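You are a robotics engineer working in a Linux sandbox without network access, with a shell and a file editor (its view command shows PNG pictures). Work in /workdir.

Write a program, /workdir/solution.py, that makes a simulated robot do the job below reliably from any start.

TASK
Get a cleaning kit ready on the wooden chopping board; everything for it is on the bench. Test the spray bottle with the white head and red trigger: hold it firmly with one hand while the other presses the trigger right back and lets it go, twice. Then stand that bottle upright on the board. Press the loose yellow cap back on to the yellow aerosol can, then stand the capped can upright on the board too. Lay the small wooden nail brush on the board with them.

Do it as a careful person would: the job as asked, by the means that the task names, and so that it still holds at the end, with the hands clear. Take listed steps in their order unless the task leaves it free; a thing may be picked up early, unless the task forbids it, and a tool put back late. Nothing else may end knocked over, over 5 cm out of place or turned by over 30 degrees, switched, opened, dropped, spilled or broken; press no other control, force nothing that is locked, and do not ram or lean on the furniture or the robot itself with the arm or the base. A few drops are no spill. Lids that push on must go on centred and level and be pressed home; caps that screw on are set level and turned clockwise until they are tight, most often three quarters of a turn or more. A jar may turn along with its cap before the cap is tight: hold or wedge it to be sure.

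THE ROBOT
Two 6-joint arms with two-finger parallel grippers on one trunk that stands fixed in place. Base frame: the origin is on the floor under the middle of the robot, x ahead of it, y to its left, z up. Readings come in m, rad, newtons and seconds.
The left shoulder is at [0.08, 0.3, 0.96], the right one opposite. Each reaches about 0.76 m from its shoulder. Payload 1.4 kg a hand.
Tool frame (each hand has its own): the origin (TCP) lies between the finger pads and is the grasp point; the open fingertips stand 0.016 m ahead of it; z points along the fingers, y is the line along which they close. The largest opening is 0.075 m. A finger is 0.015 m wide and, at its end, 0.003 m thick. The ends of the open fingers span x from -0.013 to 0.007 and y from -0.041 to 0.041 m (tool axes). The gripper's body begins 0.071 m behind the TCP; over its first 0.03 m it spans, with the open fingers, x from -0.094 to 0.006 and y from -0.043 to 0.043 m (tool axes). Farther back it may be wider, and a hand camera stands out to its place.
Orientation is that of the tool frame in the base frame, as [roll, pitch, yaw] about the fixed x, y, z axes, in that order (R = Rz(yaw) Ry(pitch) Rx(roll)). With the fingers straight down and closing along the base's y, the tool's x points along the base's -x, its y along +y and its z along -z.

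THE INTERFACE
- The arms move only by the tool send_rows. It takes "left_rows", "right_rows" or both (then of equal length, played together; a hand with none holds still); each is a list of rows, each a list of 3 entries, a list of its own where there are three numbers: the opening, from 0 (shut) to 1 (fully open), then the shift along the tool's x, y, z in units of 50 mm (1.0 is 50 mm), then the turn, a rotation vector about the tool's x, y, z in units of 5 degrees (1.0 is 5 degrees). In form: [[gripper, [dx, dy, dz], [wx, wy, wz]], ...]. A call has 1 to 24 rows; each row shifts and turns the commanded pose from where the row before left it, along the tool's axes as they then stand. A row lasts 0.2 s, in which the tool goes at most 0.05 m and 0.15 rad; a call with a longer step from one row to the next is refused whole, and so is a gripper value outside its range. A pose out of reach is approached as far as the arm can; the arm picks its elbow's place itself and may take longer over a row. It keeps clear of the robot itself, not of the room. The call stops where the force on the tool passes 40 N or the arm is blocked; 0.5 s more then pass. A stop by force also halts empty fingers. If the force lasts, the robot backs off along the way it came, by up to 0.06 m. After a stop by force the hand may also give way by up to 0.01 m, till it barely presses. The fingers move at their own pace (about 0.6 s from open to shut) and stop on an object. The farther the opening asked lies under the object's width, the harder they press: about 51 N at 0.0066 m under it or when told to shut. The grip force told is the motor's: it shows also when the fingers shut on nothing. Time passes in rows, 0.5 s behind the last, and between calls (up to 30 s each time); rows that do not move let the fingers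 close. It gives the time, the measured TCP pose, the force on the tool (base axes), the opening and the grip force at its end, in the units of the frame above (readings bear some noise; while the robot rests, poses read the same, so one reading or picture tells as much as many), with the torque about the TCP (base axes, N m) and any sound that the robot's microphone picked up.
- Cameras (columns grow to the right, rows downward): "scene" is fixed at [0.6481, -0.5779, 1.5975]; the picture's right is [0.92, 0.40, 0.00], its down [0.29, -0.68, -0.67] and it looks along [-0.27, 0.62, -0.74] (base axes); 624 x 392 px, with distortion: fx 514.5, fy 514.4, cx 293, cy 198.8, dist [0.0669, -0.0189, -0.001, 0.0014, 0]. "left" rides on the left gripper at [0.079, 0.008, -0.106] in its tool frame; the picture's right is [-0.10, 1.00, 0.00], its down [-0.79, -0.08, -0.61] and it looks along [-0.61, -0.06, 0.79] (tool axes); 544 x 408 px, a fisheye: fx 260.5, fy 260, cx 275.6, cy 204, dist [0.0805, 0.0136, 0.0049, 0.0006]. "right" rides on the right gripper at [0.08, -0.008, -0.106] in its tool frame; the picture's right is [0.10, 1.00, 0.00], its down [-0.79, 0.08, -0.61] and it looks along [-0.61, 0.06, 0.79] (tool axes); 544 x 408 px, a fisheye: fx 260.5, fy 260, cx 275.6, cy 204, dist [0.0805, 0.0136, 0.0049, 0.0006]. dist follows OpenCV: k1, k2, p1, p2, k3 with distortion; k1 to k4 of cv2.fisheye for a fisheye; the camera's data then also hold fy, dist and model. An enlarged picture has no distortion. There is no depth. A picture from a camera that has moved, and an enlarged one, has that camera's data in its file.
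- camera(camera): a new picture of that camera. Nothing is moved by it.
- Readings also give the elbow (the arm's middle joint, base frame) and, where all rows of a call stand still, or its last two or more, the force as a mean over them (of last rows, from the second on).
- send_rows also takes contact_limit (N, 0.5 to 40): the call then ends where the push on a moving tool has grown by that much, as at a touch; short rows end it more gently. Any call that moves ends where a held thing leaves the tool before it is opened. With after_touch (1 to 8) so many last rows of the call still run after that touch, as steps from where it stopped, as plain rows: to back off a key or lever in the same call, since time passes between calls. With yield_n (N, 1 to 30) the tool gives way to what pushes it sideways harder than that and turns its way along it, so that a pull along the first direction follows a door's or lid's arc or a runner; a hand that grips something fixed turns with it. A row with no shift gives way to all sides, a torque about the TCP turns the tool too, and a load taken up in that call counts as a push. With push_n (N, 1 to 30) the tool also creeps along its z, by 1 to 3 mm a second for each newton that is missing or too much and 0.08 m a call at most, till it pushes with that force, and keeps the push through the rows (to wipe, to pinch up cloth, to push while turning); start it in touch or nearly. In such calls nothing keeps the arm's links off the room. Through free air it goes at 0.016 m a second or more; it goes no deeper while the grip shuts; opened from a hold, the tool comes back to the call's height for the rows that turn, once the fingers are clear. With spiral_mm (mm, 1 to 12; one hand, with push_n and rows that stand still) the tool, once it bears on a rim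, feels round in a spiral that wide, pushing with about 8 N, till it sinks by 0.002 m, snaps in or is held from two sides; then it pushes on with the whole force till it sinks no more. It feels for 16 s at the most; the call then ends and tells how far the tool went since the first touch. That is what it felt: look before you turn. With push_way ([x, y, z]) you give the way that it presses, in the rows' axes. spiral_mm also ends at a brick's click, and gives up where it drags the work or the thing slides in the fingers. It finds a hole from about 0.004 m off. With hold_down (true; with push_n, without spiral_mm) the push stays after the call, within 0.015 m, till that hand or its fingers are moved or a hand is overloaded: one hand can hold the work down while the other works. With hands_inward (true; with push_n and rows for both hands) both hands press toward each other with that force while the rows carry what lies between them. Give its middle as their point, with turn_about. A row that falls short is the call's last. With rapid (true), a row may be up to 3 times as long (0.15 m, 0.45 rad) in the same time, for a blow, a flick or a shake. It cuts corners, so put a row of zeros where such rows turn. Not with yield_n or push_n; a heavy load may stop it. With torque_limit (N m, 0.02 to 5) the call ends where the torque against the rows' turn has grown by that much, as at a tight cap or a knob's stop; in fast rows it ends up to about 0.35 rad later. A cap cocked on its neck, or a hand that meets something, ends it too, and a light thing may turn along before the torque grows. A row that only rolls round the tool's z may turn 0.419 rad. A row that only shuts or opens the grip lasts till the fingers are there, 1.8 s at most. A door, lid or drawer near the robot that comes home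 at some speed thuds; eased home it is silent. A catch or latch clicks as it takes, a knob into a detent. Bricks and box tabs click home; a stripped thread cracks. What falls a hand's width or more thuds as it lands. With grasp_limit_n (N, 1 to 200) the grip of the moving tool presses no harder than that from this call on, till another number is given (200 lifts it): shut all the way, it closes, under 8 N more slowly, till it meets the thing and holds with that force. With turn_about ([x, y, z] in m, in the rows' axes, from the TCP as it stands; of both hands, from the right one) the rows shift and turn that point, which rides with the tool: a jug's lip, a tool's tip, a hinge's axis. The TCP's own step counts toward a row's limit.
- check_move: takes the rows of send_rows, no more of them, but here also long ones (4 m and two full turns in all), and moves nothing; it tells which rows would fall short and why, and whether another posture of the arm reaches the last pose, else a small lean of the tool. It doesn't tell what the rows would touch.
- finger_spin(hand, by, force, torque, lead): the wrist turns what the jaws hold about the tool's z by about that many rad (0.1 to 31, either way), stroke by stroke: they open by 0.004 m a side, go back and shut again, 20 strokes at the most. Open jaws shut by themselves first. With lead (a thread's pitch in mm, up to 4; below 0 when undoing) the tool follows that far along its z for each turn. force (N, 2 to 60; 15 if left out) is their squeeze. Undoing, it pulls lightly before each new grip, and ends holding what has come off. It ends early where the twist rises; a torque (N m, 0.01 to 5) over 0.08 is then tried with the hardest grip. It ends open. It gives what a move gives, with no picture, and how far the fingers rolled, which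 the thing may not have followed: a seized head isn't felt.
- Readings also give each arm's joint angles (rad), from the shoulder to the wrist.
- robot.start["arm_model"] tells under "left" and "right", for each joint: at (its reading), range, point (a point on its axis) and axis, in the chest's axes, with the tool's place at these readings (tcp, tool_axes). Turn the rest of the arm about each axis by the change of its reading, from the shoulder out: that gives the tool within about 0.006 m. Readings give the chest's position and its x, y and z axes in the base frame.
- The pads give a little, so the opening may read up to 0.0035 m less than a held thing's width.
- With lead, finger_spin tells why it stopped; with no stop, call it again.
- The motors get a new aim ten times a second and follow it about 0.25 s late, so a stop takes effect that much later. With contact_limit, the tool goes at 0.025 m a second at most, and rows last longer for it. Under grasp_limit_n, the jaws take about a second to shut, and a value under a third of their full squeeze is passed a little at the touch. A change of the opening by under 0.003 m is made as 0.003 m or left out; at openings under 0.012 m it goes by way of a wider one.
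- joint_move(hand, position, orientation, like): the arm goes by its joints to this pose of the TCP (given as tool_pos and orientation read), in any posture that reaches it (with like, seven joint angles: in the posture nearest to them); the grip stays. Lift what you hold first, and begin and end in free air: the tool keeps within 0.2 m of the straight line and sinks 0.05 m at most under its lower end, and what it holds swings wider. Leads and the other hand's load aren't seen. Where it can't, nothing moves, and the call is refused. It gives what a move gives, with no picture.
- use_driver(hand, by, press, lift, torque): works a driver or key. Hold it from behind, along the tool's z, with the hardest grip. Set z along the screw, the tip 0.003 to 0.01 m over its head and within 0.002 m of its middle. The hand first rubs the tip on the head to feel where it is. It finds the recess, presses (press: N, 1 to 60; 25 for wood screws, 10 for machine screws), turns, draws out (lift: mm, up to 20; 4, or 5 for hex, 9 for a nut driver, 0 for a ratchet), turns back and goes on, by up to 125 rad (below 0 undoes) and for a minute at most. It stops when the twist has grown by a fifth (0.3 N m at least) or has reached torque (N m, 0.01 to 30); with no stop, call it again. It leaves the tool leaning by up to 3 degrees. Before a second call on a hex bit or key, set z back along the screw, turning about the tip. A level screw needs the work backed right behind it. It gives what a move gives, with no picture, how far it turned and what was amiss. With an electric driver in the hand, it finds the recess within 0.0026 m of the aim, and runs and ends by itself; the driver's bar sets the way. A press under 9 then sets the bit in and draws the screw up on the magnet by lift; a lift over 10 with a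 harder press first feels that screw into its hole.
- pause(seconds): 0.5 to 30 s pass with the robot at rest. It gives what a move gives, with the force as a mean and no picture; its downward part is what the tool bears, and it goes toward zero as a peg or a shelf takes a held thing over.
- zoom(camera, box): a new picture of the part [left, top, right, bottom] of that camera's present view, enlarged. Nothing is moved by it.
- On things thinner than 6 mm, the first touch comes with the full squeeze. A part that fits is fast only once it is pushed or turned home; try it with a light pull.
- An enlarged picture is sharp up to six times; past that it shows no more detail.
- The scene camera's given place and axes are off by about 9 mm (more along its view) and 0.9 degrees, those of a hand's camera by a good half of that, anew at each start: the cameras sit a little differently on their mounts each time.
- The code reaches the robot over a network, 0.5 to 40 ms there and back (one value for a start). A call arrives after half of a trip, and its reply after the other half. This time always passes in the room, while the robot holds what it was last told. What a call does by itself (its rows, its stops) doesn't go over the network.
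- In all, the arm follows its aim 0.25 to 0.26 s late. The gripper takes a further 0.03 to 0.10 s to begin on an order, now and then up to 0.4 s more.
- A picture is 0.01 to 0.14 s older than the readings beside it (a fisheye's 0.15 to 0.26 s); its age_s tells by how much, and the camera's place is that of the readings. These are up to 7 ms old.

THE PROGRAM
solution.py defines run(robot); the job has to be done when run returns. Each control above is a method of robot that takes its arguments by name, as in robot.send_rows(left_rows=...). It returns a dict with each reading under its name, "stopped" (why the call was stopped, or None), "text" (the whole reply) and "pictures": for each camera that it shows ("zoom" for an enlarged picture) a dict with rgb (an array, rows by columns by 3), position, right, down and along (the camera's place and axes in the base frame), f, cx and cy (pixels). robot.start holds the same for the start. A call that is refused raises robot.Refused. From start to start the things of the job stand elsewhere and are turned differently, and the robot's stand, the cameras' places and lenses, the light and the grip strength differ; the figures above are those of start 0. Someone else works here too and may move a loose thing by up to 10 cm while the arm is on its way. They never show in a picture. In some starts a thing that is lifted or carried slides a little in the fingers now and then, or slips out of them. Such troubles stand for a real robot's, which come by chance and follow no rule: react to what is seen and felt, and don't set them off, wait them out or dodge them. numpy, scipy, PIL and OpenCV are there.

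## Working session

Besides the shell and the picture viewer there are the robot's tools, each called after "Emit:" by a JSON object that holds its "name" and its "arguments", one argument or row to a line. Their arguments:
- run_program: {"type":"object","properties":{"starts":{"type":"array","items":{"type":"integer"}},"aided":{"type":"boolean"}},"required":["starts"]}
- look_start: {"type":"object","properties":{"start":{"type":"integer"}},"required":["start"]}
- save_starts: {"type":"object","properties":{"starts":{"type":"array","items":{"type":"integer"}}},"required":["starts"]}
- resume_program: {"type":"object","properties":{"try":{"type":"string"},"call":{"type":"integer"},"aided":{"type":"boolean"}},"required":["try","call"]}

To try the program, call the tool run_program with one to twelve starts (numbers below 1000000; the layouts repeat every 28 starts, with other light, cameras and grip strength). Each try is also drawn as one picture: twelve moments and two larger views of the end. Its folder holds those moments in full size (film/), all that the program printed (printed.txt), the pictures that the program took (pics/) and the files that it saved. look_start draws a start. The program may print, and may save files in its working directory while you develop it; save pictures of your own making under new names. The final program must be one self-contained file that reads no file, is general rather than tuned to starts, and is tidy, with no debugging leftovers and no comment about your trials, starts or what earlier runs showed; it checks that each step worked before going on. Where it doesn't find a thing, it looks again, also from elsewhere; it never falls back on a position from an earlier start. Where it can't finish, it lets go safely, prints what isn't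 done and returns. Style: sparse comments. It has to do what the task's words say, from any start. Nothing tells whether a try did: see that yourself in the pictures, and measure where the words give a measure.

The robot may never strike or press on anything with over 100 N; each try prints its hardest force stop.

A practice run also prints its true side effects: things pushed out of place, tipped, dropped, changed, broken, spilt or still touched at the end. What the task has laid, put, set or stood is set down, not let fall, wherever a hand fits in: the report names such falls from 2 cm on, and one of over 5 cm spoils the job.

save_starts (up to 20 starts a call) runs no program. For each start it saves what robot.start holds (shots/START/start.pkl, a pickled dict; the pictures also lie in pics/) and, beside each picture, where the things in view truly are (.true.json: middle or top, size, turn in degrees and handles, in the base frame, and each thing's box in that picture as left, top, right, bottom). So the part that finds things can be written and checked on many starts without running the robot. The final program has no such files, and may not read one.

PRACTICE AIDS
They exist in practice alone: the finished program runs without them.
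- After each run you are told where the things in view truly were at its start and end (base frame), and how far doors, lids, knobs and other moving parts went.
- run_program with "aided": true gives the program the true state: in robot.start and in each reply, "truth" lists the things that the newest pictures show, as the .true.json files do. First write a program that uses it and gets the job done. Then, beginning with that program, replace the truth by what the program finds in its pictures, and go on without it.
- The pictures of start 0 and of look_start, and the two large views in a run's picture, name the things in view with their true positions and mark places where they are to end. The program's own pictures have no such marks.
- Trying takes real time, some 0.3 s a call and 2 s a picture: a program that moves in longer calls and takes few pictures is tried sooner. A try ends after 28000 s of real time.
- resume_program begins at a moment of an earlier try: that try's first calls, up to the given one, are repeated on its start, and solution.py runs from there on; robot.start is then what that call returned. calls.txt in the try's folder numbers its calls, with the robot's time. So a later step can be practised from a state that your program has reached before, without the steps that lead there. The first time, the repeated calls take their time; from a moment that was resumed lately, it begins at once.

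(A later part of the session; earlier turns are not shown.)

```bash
                for slide in np.arange(0, .6 * thing.middle[2], .018)]
        return max(fits, key=lambda fit: fit.support + .03 * (fit is fits[0]))

    def observe(self, *things, arms=None):
        """Measures these things closely, and notices if another has left its place."""
        views = [self.body.look(arm) for arm in arms or self.body.arms]
        close = [self.body.enlarge(view, np.vstack([t.pose(t.shell) for t in things])) for view in views if things]
        for thing in things:
            fit, thing.doubt = self.track(thing, close), np.inf
            if fit.support > SUPPORTED:
                self.accept(thing, fit)
            elif not self.room.holder(thing):
                self.search(thing, views, .14)
        for thing in self.room.things:
            if thing.pose and thing not in things and not self.room.holder(thing):
                fit = self.track(thing, views)
                if fit.lines > 50 and fit.support < .28:
                    self.search(thing, views, .14, .55)
        return views
E
cat > src/f_job.py <<'E'


# ---------------------------------------------------------------- the job

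STAND_OFF = .075
HOVER = .025
BOTTLE_HOLD = Pose([-.01, 0, .102], pointing(0, 11))
PINCH = Pose([.0075, 0, .191], pointing(-104, -20)).back(.008)  # one finger before the trigger, one behind the collar
LOOKOUTS = [(.33, .28, .27), (.3, .14, .33), (.42, .42, .33), (.3, .36, .2)]


def facing(arm, hold, spot, skew=0.0):
    """The upright pose on a spot at which a hand with this hold points away from its shoulder."""
    return upright(spot, bearing(spot - arm.base.p) + skew + 90 - bearing(hold.R[:, 1]))


def risk(gap):
    return np.exp(-np.asarray(gap) / .01)


class Job:
    """Each step starts from the room as it is, so it can be taken up again after a setback."""

    def __init__(self, robot):
        self.body = Body(robot)
        self.left, self.right = self.body.arms
        self.can, self.bottle, self.cap, self.brush, self.board = things = make_things()
        self.room = Room(self.body.arms, list(things))
        self.eyes = Eyes(self.body, self.room)
        self.sprays = self.setbacks = 0

    def steps(self):
        return [("find the things", self.find_things),
                ("test the spray bottle", self.test_bottle),
                ("stand the bottle on the board", lambda: self.put_on_board(self.bottle, self.can, self.brush)),
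                ("press the cap on to the can", self.cap_can),
                ("stand the can on the board", lambda: self.put_on_board(self.can, self.brush)),
                ("lay the nail brush on the board", lambda: self.put_on_board(self.brush)),
                ("check the kit with the hands clear", self.check_kit)]

    def persist(self, step, tries=8):
        for self.setbacks in range(tries):
            try:
                if self.setbacks:
                    self.recover()
                return step()
            except Unfinished as setback:
                if self.setbacks == tries - 1:
                    raise
                print(f"Trying again: {setback}.")

    def recover(self):
        for arm in self.body.arms:
            if arm.near and not arm.held:
                self.let_go(arm)
        self.look_for_missing()

    def give_up(self):
        for arm in self.body.arms:
            with suppress(Unfinished):
                if arm.held:
                    self.put_back(arm)
                elif arm.near:
                    self.let_go(arm)

    # ------------------------------------------------------------ looking

    def find_things(self):
        if not self.body.landmarks:
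            self.eyes.survey()
        self.look_for_missing()

    def watch(self, arm, thing, lookout=0):
        """Draws an idle hand back to where its camera sees a thing below the fingers."""
        point = thing.pose(thing.middle) if thing.pose else np.array([.55, 0, self.room.bench])
        place = LOOKOUTS[lookout] * np.array([1, arm.side, 1]) + self.room.bench * Z
        down = np.degrees(np.arctan2((place - point)[2], np.hypot(*(place - point)[:2]) + .13))
        self.go(arm, Pose(place, pointing(np.clip(bearing(point - place), -65, 65), down + 16)), watchful=False)

    def look_for_missing(self):
        for thing in self.room.things:
            views, idle = [], [arm for arm in self.body.arms if not arm.held]
            for lookout in range(len(LOOKOUTS)):
                if thing.doubt < .004:
                    break
                for arm in idle:
                    with suppress(Unfinished):
                        self.watch(arm, thing, lookout)
                views += self.eyes.observe(thing) if thing.pose else self.eyes.observe()
                if thing.doubt > .004 and not self.room.holder(thing):
                    self.eyes.search(thing, views, np.inf if lookout > 1 else .14)
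            if thing.doubt == np.inf:
                raise Unfinished(f"the {thing.name} can't be found")

    def confirm(self, *things, within=.012, needed=True, arms=None):
        """Looks, and breaks the step off if one of these isn't seen or if anything has moved."""
        before = [(thing, thing.pose) for thing in self.room.things]
        self.eyes.observe(*things, arms=arms)
        for thing, pose in before:
            distance, angle = (pose @ Pose(thing.middle)).gap(thing.pose @ Pose(thing.middle))
            if distance > within or angle > (.2 if thing.period else np.inf):
                raise Unfinished(f"the {thing.name} has moved")
            if needed and thing in things and thing.doubt > .004:
                raise Unfinished(f"the {thing.name} isn't seen well")

    # ------------------------------------------------------------ moving about

    def go(self, arm, goal, watchful=True):
        path = self.room.route(arm, goal)
        if path is None:
            raise Unfinished(f"the {arm.name} arm finds no free way")
        gone = np.cumsum(np.linalg.norm(np.diff(chain(arm.base, path)[0][-1], axis=0), axis=1))
        legs = int(gone[-1] / .16 * watchful) + 1
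        stops = [0, *np.searchsorted(gone, gone[-1] * np.arange(1, legs) / legs) + 1, len(path)]
        for first, last in zip(stops, stops[1:]):
            if first:
                self.confirm(*filter(None, [arm.held]), needed=False)
            stopped = self.body.follow({arm: path[first:last + 1]}, .1 if arm.held else .16, rest=1)
            self.body.relax(arm)
            if stopped or arm.pose.gap(arm.forward(path[:last + 1][-1]))[0] > .03:
                raise Unfinished(f"the {arm.name} arm didn't get where it was sent")

    def other(self, arm):
        return self.left if arm is self.right else self.right

    # ------------------------------------------------------------ taking and putting

    def holds(self, thing, arm):
        """Poses of the tool on a thing, each with a penalty."""
        place, outward = thing.pose.p, bearing(thing.pose.p - arm.base.p)
        if thing is self.bottle:
            return [(thing.pose @ upright([0, 0, 0], skew) @ BOTTLE_HOLD, abs(skew) / 50) for skew in range(-24, 25, 8)]
        if thing is self.brush:
            return [(thing.pose @ Pose(.027 * Z, turn(X * np.radians(lean)) @ pointing(end + skew, dip)),
                     abs(skew) / 60 + abs(lean) / 40 + abs(dip - 62) / 200) for end, skew, lean, dip in
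                    product((0, 180), range(-30, 31, 10), range(-20, 21, 10), (85, 72, 62, 54, 47))]
        height, dips = (.027, (56, 50, 64, 45)) if thing is self.cap else (.135, (22, 32, 12))
        return [(Pose(place + height * Z, pointing(outward + skew, dip)).back(-.003), abs(skew) / 300 + rank / 20)
                for skew in range(-60, 61, 15) for rank, dip in enumerate(dips)]

    def best_hold(self, thing):
        """A hold that is free to come at, and with which the thing can be brought where it goes."""
        destination = self.can.pose.p + .26 * Z if thing is self.cap else self.board.pose.p + .05 * Z
        choices = []
        for arm in self.body.arms if thing in (self.can, self.brush) else [self.right]:
            for tool, penalty in self.holds(thing, arm):
                path = np.array([arm.posture(tool.back(d)) for d in np.linspace(0, STAND_OFF, 5)])
                slack = min(arm.slack(path).min(), arm.slack(arm.posture(tool.moved(.05 * Z))))
                if slack < .03:
                    continue
                gap = self.room.clearances(arm, path, FULL_OPENING, (thing, self.other(arm)))[1:].min()
                if gap > .002:
                    hold = thing.pose.inverse() @ tool
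                    penalty += .5 * (arm.slack(arm.posture(facing(arm, hold, destination) @ hold)) < .1)
                    penalty += ((arm is self.left) != (thing is self.brush)) + risk(gap) + risk(slack / 10)
                    choices.append((penalty + .1 * self.setbacks * self.room.random.random(), arm, hold))
        if not choices:
            raise Unfinished(f"no hand can get at the {thing.name}")
        return min(choices, key=lambda choice: choice[0])[1:]

    def take(self, thing):
        body, arm = self.body, self.room.holder(thing)
        if arm and np.linalg.norm(arm.grasp.inverse().p - arm.gripped_at) > thing.leeway:
            self.put_back(arm)
        if self.room.holder(thing):
            return arm
        arm, hold = self.best_hold(thing)
        self.watch(self.other(arm), thing)
        self.go(arm, (thing.pose @ hold).back(STAND_OFF))
        self.confirm(thing)
        arm.near, tool = thing, thing.pose @ hold
        body.straight(arm, tool.back(.045), tool)
        body.settle(arm, tool, .003)
        self.confirm(thing, within=.007, arms=[arm])
        body.grip(arm, 0, thing.squeeze)
        if abs(arm.width - thing.width) > .007:
            raise Unfinished(f"the fingers missed the {thing.name}")
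        arm.hold(thing)
        body.bear(arm, thing.weight)
        body.straight(arm, tool.moved(HOVER * Z), rest=1)
        self.confirm(thing, within=.007)
        body.weigh(arm)
        return arm

    def set_down(self, arm, place):
        thing = arm.held
        self.go(arm, arm.bringing(place.moved(HOVER * Z)))
        self.confirm(thing, within=.02, needed=False)
        self.lower(arm, place)
        self.confirm(thing, within=.02)

    def put_back(self, arm):
        pose = arm.held.pose
        self.lower(arm, upright(self.room.resting(pose(arm.held.middle)), pose.yaw))

    def lower(self, arm, place):
        height = np.clip((arm.held.pose.p - place.p)[2], 0, .012)
        self.body.straight(arm, arm.bringing(place.moved(height * Z)), arm.bringing(place), speed=.03)
        self.body.bear(arm, -1.5)
        self.let_go(arm)

    def let_go(self, arm):
        """Takes the strain off, opens, and draws the fingers away from the thing they are at."""
        thing, arm.held = arm.near, None
        self.body.bear(arm, 0)
        self.body.grip(arm, thing.opening)
        self.body.straight(arm, arm.pose.back(STAND_OFF).moved(.005 * Z))
        if arm.opening < 1:
            self.body.grip(arm, FULL_OPENING)
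        arm.near = None
        if not self.room.holder(thing):
            foot = self.can.pose(CAP_SEAT * Z) if thing is self.cap and self.cap_offset() < .02 else None
            thing.pose = upright(self.room.resting(thing.pose(thing.middle)) if foot is None else foot, thing.pose.yaw)
            thing.doubt = np.inf

    def placing_costs(self, thing, arm, hold, options, ignore):
        """For places on the board (x, y and the hand's skew): the thing's poses, their costs, and the room taken."""
        poses = [facing(arm, hold, self.room.resting(self.board.pose([x, y, 0])), skew) for x, y, skew in options]
        postures = np.array([[arm.posture(step) for step in (tool, tool.back(STAND_OFF), tool.moved(HOVER * Z))]
                             for pose in poses for tool in [pose @ hold]])
        cost = risk(np.maximum(arm.slack(postures).min(axis=1) - .05, -.1) / 4)
        cost += risk([2 * self.rim_gap(thing, pose) - .016 for pose in poses])
        centres, radii = arm.balls(postures, thing.opening, loaded=False)
        centres = np.concatenate([centres.reshape(len(poses), -1, 3), [pose(thing.shell) for pose in poses]], axis=1)
        radii = np.pad(np.tile(radii, 3), (0, len(thing.shell)))
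        for standing in self.room.things:
            if standing not in (*ignore, self.board):
                cost += risk((standing.distance(centres) - radii).min(axis=1))
        return poses, cost + (options[:, 2] / 200) ** 2, centres, radii

    def board_place(self, arm, later):
        """A place for the held thing that leaves room for later ones and the hands that bring them."""
        jobs = [(arm.held, arm, arm.grasp.inverse())] + [(thing, *self.best_hold(thing)) for thing in later]
        best = np.zeros((len(jobs), 3))
        for spread, count in ((1, 100), (.4, 50), (.15, 40)):
            options = best[:, None] + spread * self.room.random.uniform(-1, 1, (len(jobs), count, 3)) * [.095, .055, 45]
            options[:, 0] = best
            total, laid = 0, []
            for axis, (thing, hand, hold) in enumerate(jobs):
                poses, cost, centres, radii = self.placing_costs(thing, hand, hold, options[axis], [arm.held, *later])
                total = np.expand_dims(total, axis) + cost
                for earlier_axis, (earlier, places) in enumerate(laid):
                    gaps = [(earlier.distance(centres, place) - radii).min(axis=1) for place in places]
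                    total = total + np.expand_dims(risk(gaps), [i for i in range(axis) if i != earlier_axis])
                laid.append((thing, poses))
            choice = np.unravel_index(total.argmin(), total.shape)
            best = options[range(len(jobs)), choice]
        return laid[0][1][choice[0]]

    def rim_gap(self, thing, pose):
        """How far inside the board's edge the foot of a thing stays."""
        foot = self.board.pose.local(pose(thing.parts[0].rings[0]))
        return (self.board.shell.max(axis=0) - np.abs(foot))[:, :2].min()

    def on_board(self, thing):
        return not self.room.holder(thing) and self.rim_gap(thing, thing.pose) > .005

    def put_on_board(self, thing, *later):
        if not self.on_board(thing):
            arm = self.take(thing)
            self.watch(self.other(arm), self.board)
            self.confirm(self.board)
            self.set_down(arm, self.board_place(arm, later))
        if not self.on_board(thing):
            raise Unfinished(f"the {thing.name} stands too near the board's edge")

    # ------------------------------------------------------------ the spray bottle

    def testing_place(self):
        """Where both hands reach the bottle with ease, close above the board."""
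        tools = [(self.right, BOTTLE_HOLD), (self.left, PINCH), (self.left, PINCH.back(STAND_OFF))]

        def merit(place):
            slack = min(arm.slack(arm.posture(place @ tool)) for arm, tool in tools)
            return min(slack, .25) + min(self.rim_gap(self.bottle, place), .03)

        return max((upright([x, y, self.room.bench + BOARD_TOP + HOVER], yaw) for x, y, yaw in
                    product(np.arange(.44, .66, .03), np.arange(-.1, .2, .03), range(30, 81, 10))), key=merit)

    def make_way(self):
        """Stands the can aside, out of the bottle's way and where it can be capped."""
        arm, can = self.right, self.can
        hold = self.bottle.pose @ BOTTLE_HOLD
        stops = [arm.posture(tool) for tool in (hold.back(.1), hold, self.testing_place() @ BOTTLE_HOLD)]
        swept = np.vstack([between(a, b, .1) for a, b in zip(stops, stops[1:])]
                          + [arm.posture(min(self.holds(self.cap, arm), key=lambda hold: hold[1])[0])])
        centres, radii = arm.balls(swept, FULL_OPENING, loaded=False)

        def cost(spot):
            place, reach = upright(spot), np.hypot(*(spot - arm.base.p)[:2])
            gaps = [(can.distance(centres, place) - radii).min(), .49 - reach, reach - .33]
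            gaps += [thing.distance(place(can.shell)).min() - .01 for thing in self.room.things if thing is not can]
            return risk(gaps).sum() + np.linalg.norm(spot - can.pose.p)

        if self.room.holder(can) or cost(can.pose.p) > .3:
            spots, clutter = self.eyes.bare_spots()
            spot = spots[np.argmin([cost(spot) for spot in spots] + clutter)]
            arm = self.take(can)
            self.set_down(arm, facing(arm, arm.grasp.inverse(), spot))

    def test_bottle(self):
        body, bottle, presser = self.body, self.bottle, self.left
        if not self.room.holder(bottle):
            self.make_way()
        holder, place = self.take(bottle), self.testing_place()
        if bottle.pose.gap(place)[0] > .015:
            self.go(holder, holder.bringing(place))
            self.confirm(bottle)
        self.go(presser, (bottle.pose @ PINCH).back(STAND_OFF))
        self.confirm(bottle, arms=[presser])
        presser.near, tool = bottle, bottle.pose @ PINCH
        body.straight(presser, tool.back(.03))
        body.settle(presser, tool.back(.03), .002)
        body.straight(presser, tool, speed=.03)
        body.settle(presser, tool, .003)
        while self.sprays < 2:
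            body.heard = ""
            body.grip(presser, 0)
            if not (.045 < presser.width < .059 and "click" in body.heard):
                raise Unfinished("the trigger didn't go right back")
            body.grip(presser, FULL_OPENING)
            self.sprays += 1
        self.let_go(presser)

    # ------------------------------------------------------------ the cap

    def cap_offset(self):
        return np.linalg.norm(self.cap.pose.p - self.can.pose(CAP_SEAT * Z))

    def cap_can(self):
        self.body.heard = ""
        if self.room.holder(self.cap) or self.cap_offset() > .008:
            self.seat_cap()
        if "snap" not in self.body.heard:
            self.press_home(self.right)
        if "snap" not in self.body.heard:
            raise Unfinished("the cap didn't snap on")
        self.room.things.remove(self.cap)
        self.can.build(CAPPED_CAN)

    def seat_cap(self):
        body, can, cap = self.body, self.can, self.cap
        arm = self.take(cap)

        def over_can(height):
            return arm.bringing(facing(arm, arm.grasp.inverse(), can.pose(height * Z)))

        self.watch(self.other(arm), can)
        self.go(arm, over_can(.252))
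        self.confirm(can, cap, within=.008)
        body.straight(arm, over_can(.228), speed=.03)
        body.settle(arm, over_can(.228), .0015)
        self.confirm(can, cap, within=.008)
        body.straight(arm, over_can(CAP_SEAT), speed=.02)
        body.bear(arm, -4)
        self.let_go(arm)
        self.eyes.observe(can, cap)

    def press_home(self, arm):
        if self.cap.doubt > .004 or self.cap_offset() > .008:
            raise Unfinished("the cap doesn't sit on the can")
        body, top = self.body, self.cap.pose(.04 * Z)
        for dip in range(70, 20, -3):
            tool = Pose(top, pointing(bearing(top - arm.base.p), dip)) @ Pose(-FINGERTIP)
            if arm.slack(arm.posture(tool.moved(.02 * Z))) > .15:
                break
        body.grip(arm, 0)
        self.go(arm, tool.moved(.02 * Z))
        body.straight(arm, tool.moved(.006 * Z), speed=.03)
        body.settle(arm, tool.moved(.006 * Z), .003)
        body.straight(arm, tool.moved(-.004 * Z), speed=.02)
        body.bear(arm, -2)
        touch, q = arm.pose.p, arm.q
        for force in range(5, 39, 3):
            stopped = body.bear(arm, -force, q, rows=2)
            if stopped or "snap" in body.heard or np.hypot(*(arm.pose.p - touch)[:2]) > .008:
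                break
        body.bear(arm, 0, q, rows=6)
        body.straight(arm, tool.moved(.02 * Z), tool.moved(.02 * Z).back(.04))
        body.grip(arm, FULL_OPENING)

    def check_kit(self):
        kit = self.bottle, self.can, self.brush
        for thing in kit:
            self.put_on_board(thing)
        for arm in self.body.arms:
            self.watch(arm, self.board)
        self.confirm(self.board)


def run(robot):
    job = Job(robot)
    steps = job.steps()
    for done, (_, step) in enumerate(steps):
        try:
            job.persist(step)
        except (Unfinished, robot.Refused) as reason:
            job.give_up()
            print(f"Stopped because {reason}. Not done: {'; '.join(name for name, _ in steps[done:])}.")
            return
    print("The cleaning kit is ready on the board.")
E
python - <<'E'
import sys; sys.path.insert(0,'/workdir/dev')
from ed import sub
sub('src/a_core.py',("from itertools","from contextlib import suppress\nfrom itertools"),
("        self.held, self.grasp, self.load = None, None, 0.0\n","        self.cast = np.zeros(3, np.float32)\n        self.near = self.held = self.grasp = self.gripped_at = None\n        self.load = 0.0\n"),
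("    def check_hold(self):",'''    def hold(self, thing):
        """Shutting, the fingers centre a thing and turn its flat sides to their own."""
        grasp = self.pose.inverse() @ thing.pose
        if thing.period:
            grasp = Pose(R=turn(np.cross(grasp.R[:, 1], Y) * np.sign(grasp.R[1, 1]))) @ grasp
        self.grasp = grasp.moved(-Y * grasp(grasp.inverse().p * Z))
        self.held, self.gripped_at = thing, self.grasp.inverse().p

    def bringing(self, place):
        return place @ self.grasp.inverse()

    def check_hold(self):'''),
('"""The arm and what it holds, as groups','"""The arm as groups'),
("""        if self.held:
            groups.append((6, np.pad(self.grasp(self.held.shell), ((0, 0), (0, 1)))))
""","""        if loaded and self.held:
            groups.append((6, np.pad(self.grasp(self.held.shell), ((0, 0), (0, 1)))))
"""),("def solids(self, q, width):","def solids(self, q, width, loaded=False):"),("def balls(self, q, width=None):","def balls(self, q, width=None, loaded=True):"),("if width is None else width))","if width is None else width, loaded))"))
sub('src/b_things.py',(("    def __init__(self, name, parts, period","        self.build(parts)"),'''    def __init__(self, name, parts, period, middle=0.0, weight=0.0, width=0.0, squeeze=200, leeway=.012):
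        self.name, self.period, self.middle, self.flat = name, period, middle * Z, not middle
        self.weight, self.width, self.squeeze, self.leeway = weight, width, squeeze, leeway
        self.opening = min(width + .025, FULL_OPENING)
        self.pose, self.doubt = None, np.inf
'''),(("def make_things",None),'''def make_things():
    return (Thing("can", CAN, 0, middle=.1, weight=3.3, width=.055, leeway=.03),
            Thing("spray bottle", BOTTLE, 360, middle=.07, weight=2.2, width=.053, squeeze=30),
            Thing("cap", CAP, 0, middle=.02, weight=.1, width=.055, squeeze=15, leeway=.009),
            Thing("nail brush", BRUSH, 180, middle=.02, weight=.4, width=.035),
            Thing("board", BOARD, 180))
'''),('TELLING = ','BENCH_HUE = [.13, 0, -.19]\nTELLING = '))
sub('src/c_motion.py',("        view.readings = [(a, a.reading, a.width) for a in self.arms]\n","        view.solids = [group for each in self.arms for group in each.solids(each.q, each.width)]\n"),
("close.pose, close.readings = view.pose, view.readings","close.pose, close.solids = view.pose, view.solids"),
("        if (high - low).min() < border:","        if (high - low).min() < border or (high - low).max() > 250:"),
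("""                arm.command = arm.aim_for(arm.q + arm.lean(arm.q)) if reply["stopped"] else way[-1]
""","""                arm.command = arm.reading if reply["stopped"] else way[-1]
"""),("within=.0015, tries=4","within, tries=3"))
sub('src/d_room.py',("    def clearances(",'''    def holder(self, thing):
        return next((arm for arm in self.arms if arm.held is thing), None)

    def resting(self, points):
        """The points of the bench or the board below these."""
        board, height = self.things[-1], np.full(points.shape[:-1], self.bench)
        if board.pose:
            x, y, _ = np.moveaxis(board.pose.local(points), -1, 0)
            height += BOARD_TOP * (board.parts[0].level_distance(x, y, 0) < 0)
        return np.concatenate([points[..., :2], height[..., None]], axis=-1)

    def clearances('''))
sub('dev/sim.py',("('citrus spray bottle','wood polish can',","('wood polish can','citrus spray bottle',"))
E
cat > dev/fake.py <<'E'
# kinematic dry run of the job on the saved layouts
from sim import *
import main,io,contextlib,traceback
class Fake:
    def __init__(s,k):
        s.start=pickle.load(open(f'/workdir/shots/{k}/start.pkl','rb')); s.truth=truth(k); s.n=0; s.rows=0; s.looks=0
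class FB(Body):
    def send(s,aims,rest=0,**o):
        for a,ps in aims.items():
            s.robot.rows+=len(ps)+rest+2.5
            if ps: a.command=ps[-1]
            q=a.aimed
            if a.load>=0:
                for i in range(15): q=a.aimed-a.lean(q)
                a.reading=a.aim_for(q)
            near=a.held or min(s.J.room.things[:-1],key=lambda t:t.distance(a.pose.p[None])[0])
            a.width=.075*a.opening if a.opening else near.width
            if a.held:
                a.check_hold(); s.top[a.held.name]=max([s.top.get(a.held.name,0)]+[round((a.forward(posture(a.given_base,p)-a.lean(a.q))@a.grasp).p[2]-s.J.room.bench,2) for p in ps if len(ps)>6])
        s.heard+='click'+('snap' if a.load<-10 else '')
class FE(Eyes):
    def survey(s):
        for t,n in zip(s.room.things,NAMES): t.pose=tpose(s.body.robot.truth[n]); t.doubt=0
        b=s.room.things[1].pose; s.room.bench=b.p[2]; s.edge=b@Pose(-.158*X); s.ground=level_grid([.25,-.7],[.95,.7],b.p[2]); L=b.local(s.ground)
        s.clutter=gaussian_filter(1.*((L[...,1]<-.28)&(abs(L[...,0]+.015)<.012)),5); s.body.landmarks=1; s.b=b
        if MOVE:
            rng=np.random.default_rng(s.body.robot.k+100*MOVE); t=s.room.things[MOVE%5]
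            for _ in range(200):
                a=rng.uniform(0,7); p=t.pose.moved(rng.uniform(.05,.1)*np.array([np.cos(a),np.sin(a),0]),Z*rng.normal(0,.2))
                if s.edge.local(p(t.shell) if not t.flat else p.p-[.07,0,0])[...,0].min()>0.005 and min(min(o.distance(p(t.shell)).min(),t.distance(o.pose(o.shell),p).min()) for o in s.room.things if o is not t)>.015 and b.local(p(t.shell))[:,0].max()<.13: t.pose=p; break
    def observe(s,*ts,arms=None):
        s.body.robot.looks+=1
        for t in ts: t.doubt=0
main.Eyes=FE; main.Body=FB
MOVE=int(sys.argv[1])
for k in eval(sys.argv[2]):
    r=Fake(k); r.k=k; J=Job(r); J.body.J=J; J.body.top={}; t=time.time(); o=io.StringIO(); res='ok'; park=None
    try:
        with contextlib.redirect_stdout(o):
            for name,step in J.steps():
                J.persist(step)
                if 'test' in name: park=J.eyes.b.local(J.can.pose.p)[:2]
    except Unfinished as e: res=f'FAIL {name}: {e} '+str([(f.name,f.lineno) for f in traceback.extract_tb(e.__traceback__)[2:-1]])
    print(k,res,[l[14:] for l in o.getvalue().split('\n') if l][:2],park,[int(1e3*J.rim_gap(t,t.pose)) for t in(J.bottle,J.can,J.brush)],[float(v) for v in J.body.top.values()],round(r.rows*.2),'s',r.looks,round(time.time()-t))
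E
cat > dev/fk <<'E'
#!/bin/bash
cd /workdir; dev/py -c "import main"; export OMP_NUM_THREADS=1 OPENBLAS_NUM_THREADS=1; dev/py dev/fake.py $1 'range(14,28)' > tmp/o0 2>&1 & dev/py dev/fake.py $1 'range(14)'; wait; cat tmp/o0
E
chmod +x dev/fk; dev/fk 0
```

```text
0 FAIL test the spray bottle: the left arm finds no free way [('test_bottle', 1337), ('make_way', 1331), ('take', 1201), ('watch', 1111)] ['the left arm finds no free way.', 'the left arm finds no free way.'] None [-149, -153, -145] [] 0 s 0 16
1 FAIL test the spray bottle: the left arm finds no free way [('test_bottle', 1337), ('make_way', 1331), ('take', 1201), ('watch', 1111)] ['the left arm finds no free way.', 'the left arm finds no free way.'] None [-185, -117, -122] [] 0 s 0 15
2 FAIL test the spray bottle: the left arm finds no free way [('test_bottle', 1337), ('make_way', 1331), ('take', 1201), ('watch', 1111)] ['the left arm finds no free way.', 'the left arm finds no free way.'] None [-190, -134, -88] [] 0 s 0 16
3 FAIL test the spray bottle: the left arm finds no free way [('test_bottle', 1337), ('make_way', 1331), ('take', 1201), ('watch', 1111)] ['the left arm finds no free way.', 'the left arm finds no free way.'] None [-105, -112, -94] [] 0 s 0 14
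4 FAIL test the spray bottle: the left arm finds no free way [('test_bottle', 1337), ('make_way', 1331), ('take', 1201), ('watch', 1111)] ['the left arm finds no free way.', 'the left arm finds no free way.'] None [-144, -116, -167] [] 0 s 0 13
5 FAIL test the spray bottle: the left arm finds no free way [('test_bottle', 1337), ('make_way', 1331), ('take', 1201), ('watch', 1111)] ['the left arm finds no free way.', 'the left arm finds no free way.'] None [-121, -125, -157] [] 0 s 0 14
6 FAIL test the spray bottle: the left arm finds no free way [('test_bottle', 1337), ('make_way', 1331), ('take', 1201), ('watch', 1111)] ['the left arm finds no free way.', 'the left arm finds no free way.'] None [-160, -133, -110] [] 0 s 0 14
7 FAIL test the spray bottle: the left arm finds no free way [('test_bottle', 1337), ('make_way', 1331), ('take', 1201), ('watch', 1111)] ['the left arm finds no free way.', 'the left arm finds no free way.'] None [-144, -136, -123] [] 0 s 0 15
8 FAIL press the cap on to the can: the left arm finds no free way [('cap_can', 1366), ('seat_cap', 1376), ('take', 1201), ('watch', 1111)] ['the left arm finds no free way.', 'the left arm finds no free way.'] [-0.109 -0.221] [21, -388, -87] [0.11, 0.04] 81 s 20 7
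9 FAIL test the spray bottle: the left arm finds no free way [('test_bottle', 1337), ('make_way', 1331), ('take', 1201), ('watch', 1111)] ['the left arm finds no free way.', 'the left arm finds no free way.'] None [-111, -81, -110] [] 0 s 0 16
10 FAIL test the spray bottle: the left arm finds no free way [('test_bottle', 1337), ('make_way', 1331), ('take', 1201), ('watch', 1111)] ['the left arm finds no free way.', 'the left arm finds no free way.'] None [-144, -129, -116] [] 0 s 0 14
11 FAIL test the spray bottle: the left arm finds no free way [('test_bottle', 1337), ('make_way', 1331), ('take', 1201), ('watch', 1111)] ['the left arm finds no free way.', 'the left arm finds no free way.'] None [-180, -119, -79] [] 0 s 0 16
12 FAIL test the spray bottle: the left arm finds no free way [('test_bottle', 1337), ('make_way', 1331), ('take', 1201), ('watch', 1111)] ['the left arm finds no free way.', 'the left arm finds no free way.'] None [-114, -131, -121] [] 0 s 0 14
13 FAIL test the spray bottle: the left arm finds no free way [('test_bottle', 1337), ('make_way', 1331), ('take', 1201), ('watch', 1111)] ['the left arm finds no free way.', 'the left arm finds no free way.'] None [-244, -171, -103] [] 0 s 0 15
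14 FAIL test the spray bottle: the left arm finds no free way [('test_bottle', 1337), ('make_way', 1331), ('take', 1201), ('watch', 1111)] ['the left arm finds no free way.', 'the left arm finds no free way.'] None [-184, -128, -117] [] 0 s 0 16
15 FAIL test the spray bottle: the left arm finds no free way [('test_bottle', 1337), ('make_way', 1331), ('take', 1201), ('watch', 1111)] ['the left arm finds no free way.', 'the left arm finds no free way.'] None [-283, -267, -150] [] 0 s 0 17
16 FAIL test the spray bottle: the left arm finds no free way [('test_bottle', 1337), ('make_way', 1331), ('take', 1201), ('watch', 1111)] ['the left arm finds no free way.', 'the left arm finds no free way.'] None [-144, -81, -68] [] 0 s 0 15
17 FAIL press the cap on to the can: the left arm finds no free way [('cap_can', 1366), ('seat_cap', 1376), ('take', 1201), ('watch', 1111)] ['the left arm finds no free way.', 'the left arm finds no free way.'] [-0.103 -0.219] [17, -416, -154] [0.04, 0.05] 81 s 19 6
18 FAIL test the spray bottle: the left arm finds no free way [('test_bottle', 1337), ('make_way', 1331), ('take', 1201), ('watch', 1111)] ['the left arm finds no free way.', 'the left arm finds no free way.'] None [-116, -117, -187] [] 0 s 0 13
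19 FAIL test the spray bottle: the left arm finds no free way [('test_bottle', 1337), ('make_way', 1331), ('take', 1201), ('watch', 1111)] ['the left arm finds no free way.', 'the left arm finds no free way.'] None [-160, -151, -147] [] 0 s 0 13
20 FAIL test the spray bottle: the left arm finds no free way [('test_bottle', 1337), ('make_way', 1331), ('take', 1201), ('watch', 1111)] ['the left arm finds no free way.', 'the left arm finds no free way.'] None [-102, -102, -185] [] 0 s 0 14
21 FAIL test the spray bottle: the left arm finds no free way [('test_bottle', 1337), ('make_way', 1331), ('take', 1201), ('watch', 1111)] ['the left arm finds no free way.', 'the left arm finds no free way.'] None [-204, -124, -148] [] 0 s 0 17
22 FAIL test the spray bottle: the left arm finds no free way [('test_bottle', 1337), ('make_way', 1331), ('take', 1201), ('watch', 1111)] ['the left arm finds no free way.', 'the left arm finds no free way.'] None [-144, -75, -200] [] 0 s 0 16
23 FAIL test the spray bottle: the left arm finds no free way [('test_bottle', 1337), ('make_way', 1331), ('take', 1201), ('watch', 1111)] ['the left arm finds no free way.', 'the left arm finds no free way.'] None [-115, -83, -109] [] 0 s 0 16
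24 FAIL test the spray bottle: the left arm finds no free way [('test_bottle', 1337), ('make_way', 1331), ('take', 1201), ('watch', 1111)] ['the left arm finds no free way.', 'the left arm finds no free way.'] None [-158, -150, -267] [] 0 s 0 15
25 FAIL press the cap on to the can: the left arm finds no free way [('cap_can', 1366), ('seat_cap', 1376), ('take', 1201), ('watch', 1111)] ['the left arm finds no free way.', 'the left arm finds no free way.'] [-0.106 -0.229] [18, -357, -140] [0.04, 0.05] 81 s 19 7
26 FAIL test the spray bottle: the left arm finds no free way [('test_bottle', 1337), ('make_way', 1331), ('take', 1201), ('watch', 1111)] ['the left arm finds no free way.', 'the left arm finds no free way.'] None [-144, -96, -113] [] 0 s 0 16
27 FAIL test the spray bottle: the left arm finds no free way [('test_bottle', 1337), ('make_way', 1331), ('take', 1201), ('watch', 1111)] ['the left arm finds no free way.', 'the left arm finds no free way.'] None [-163, -94, -82] [] 0 s 0 15
```

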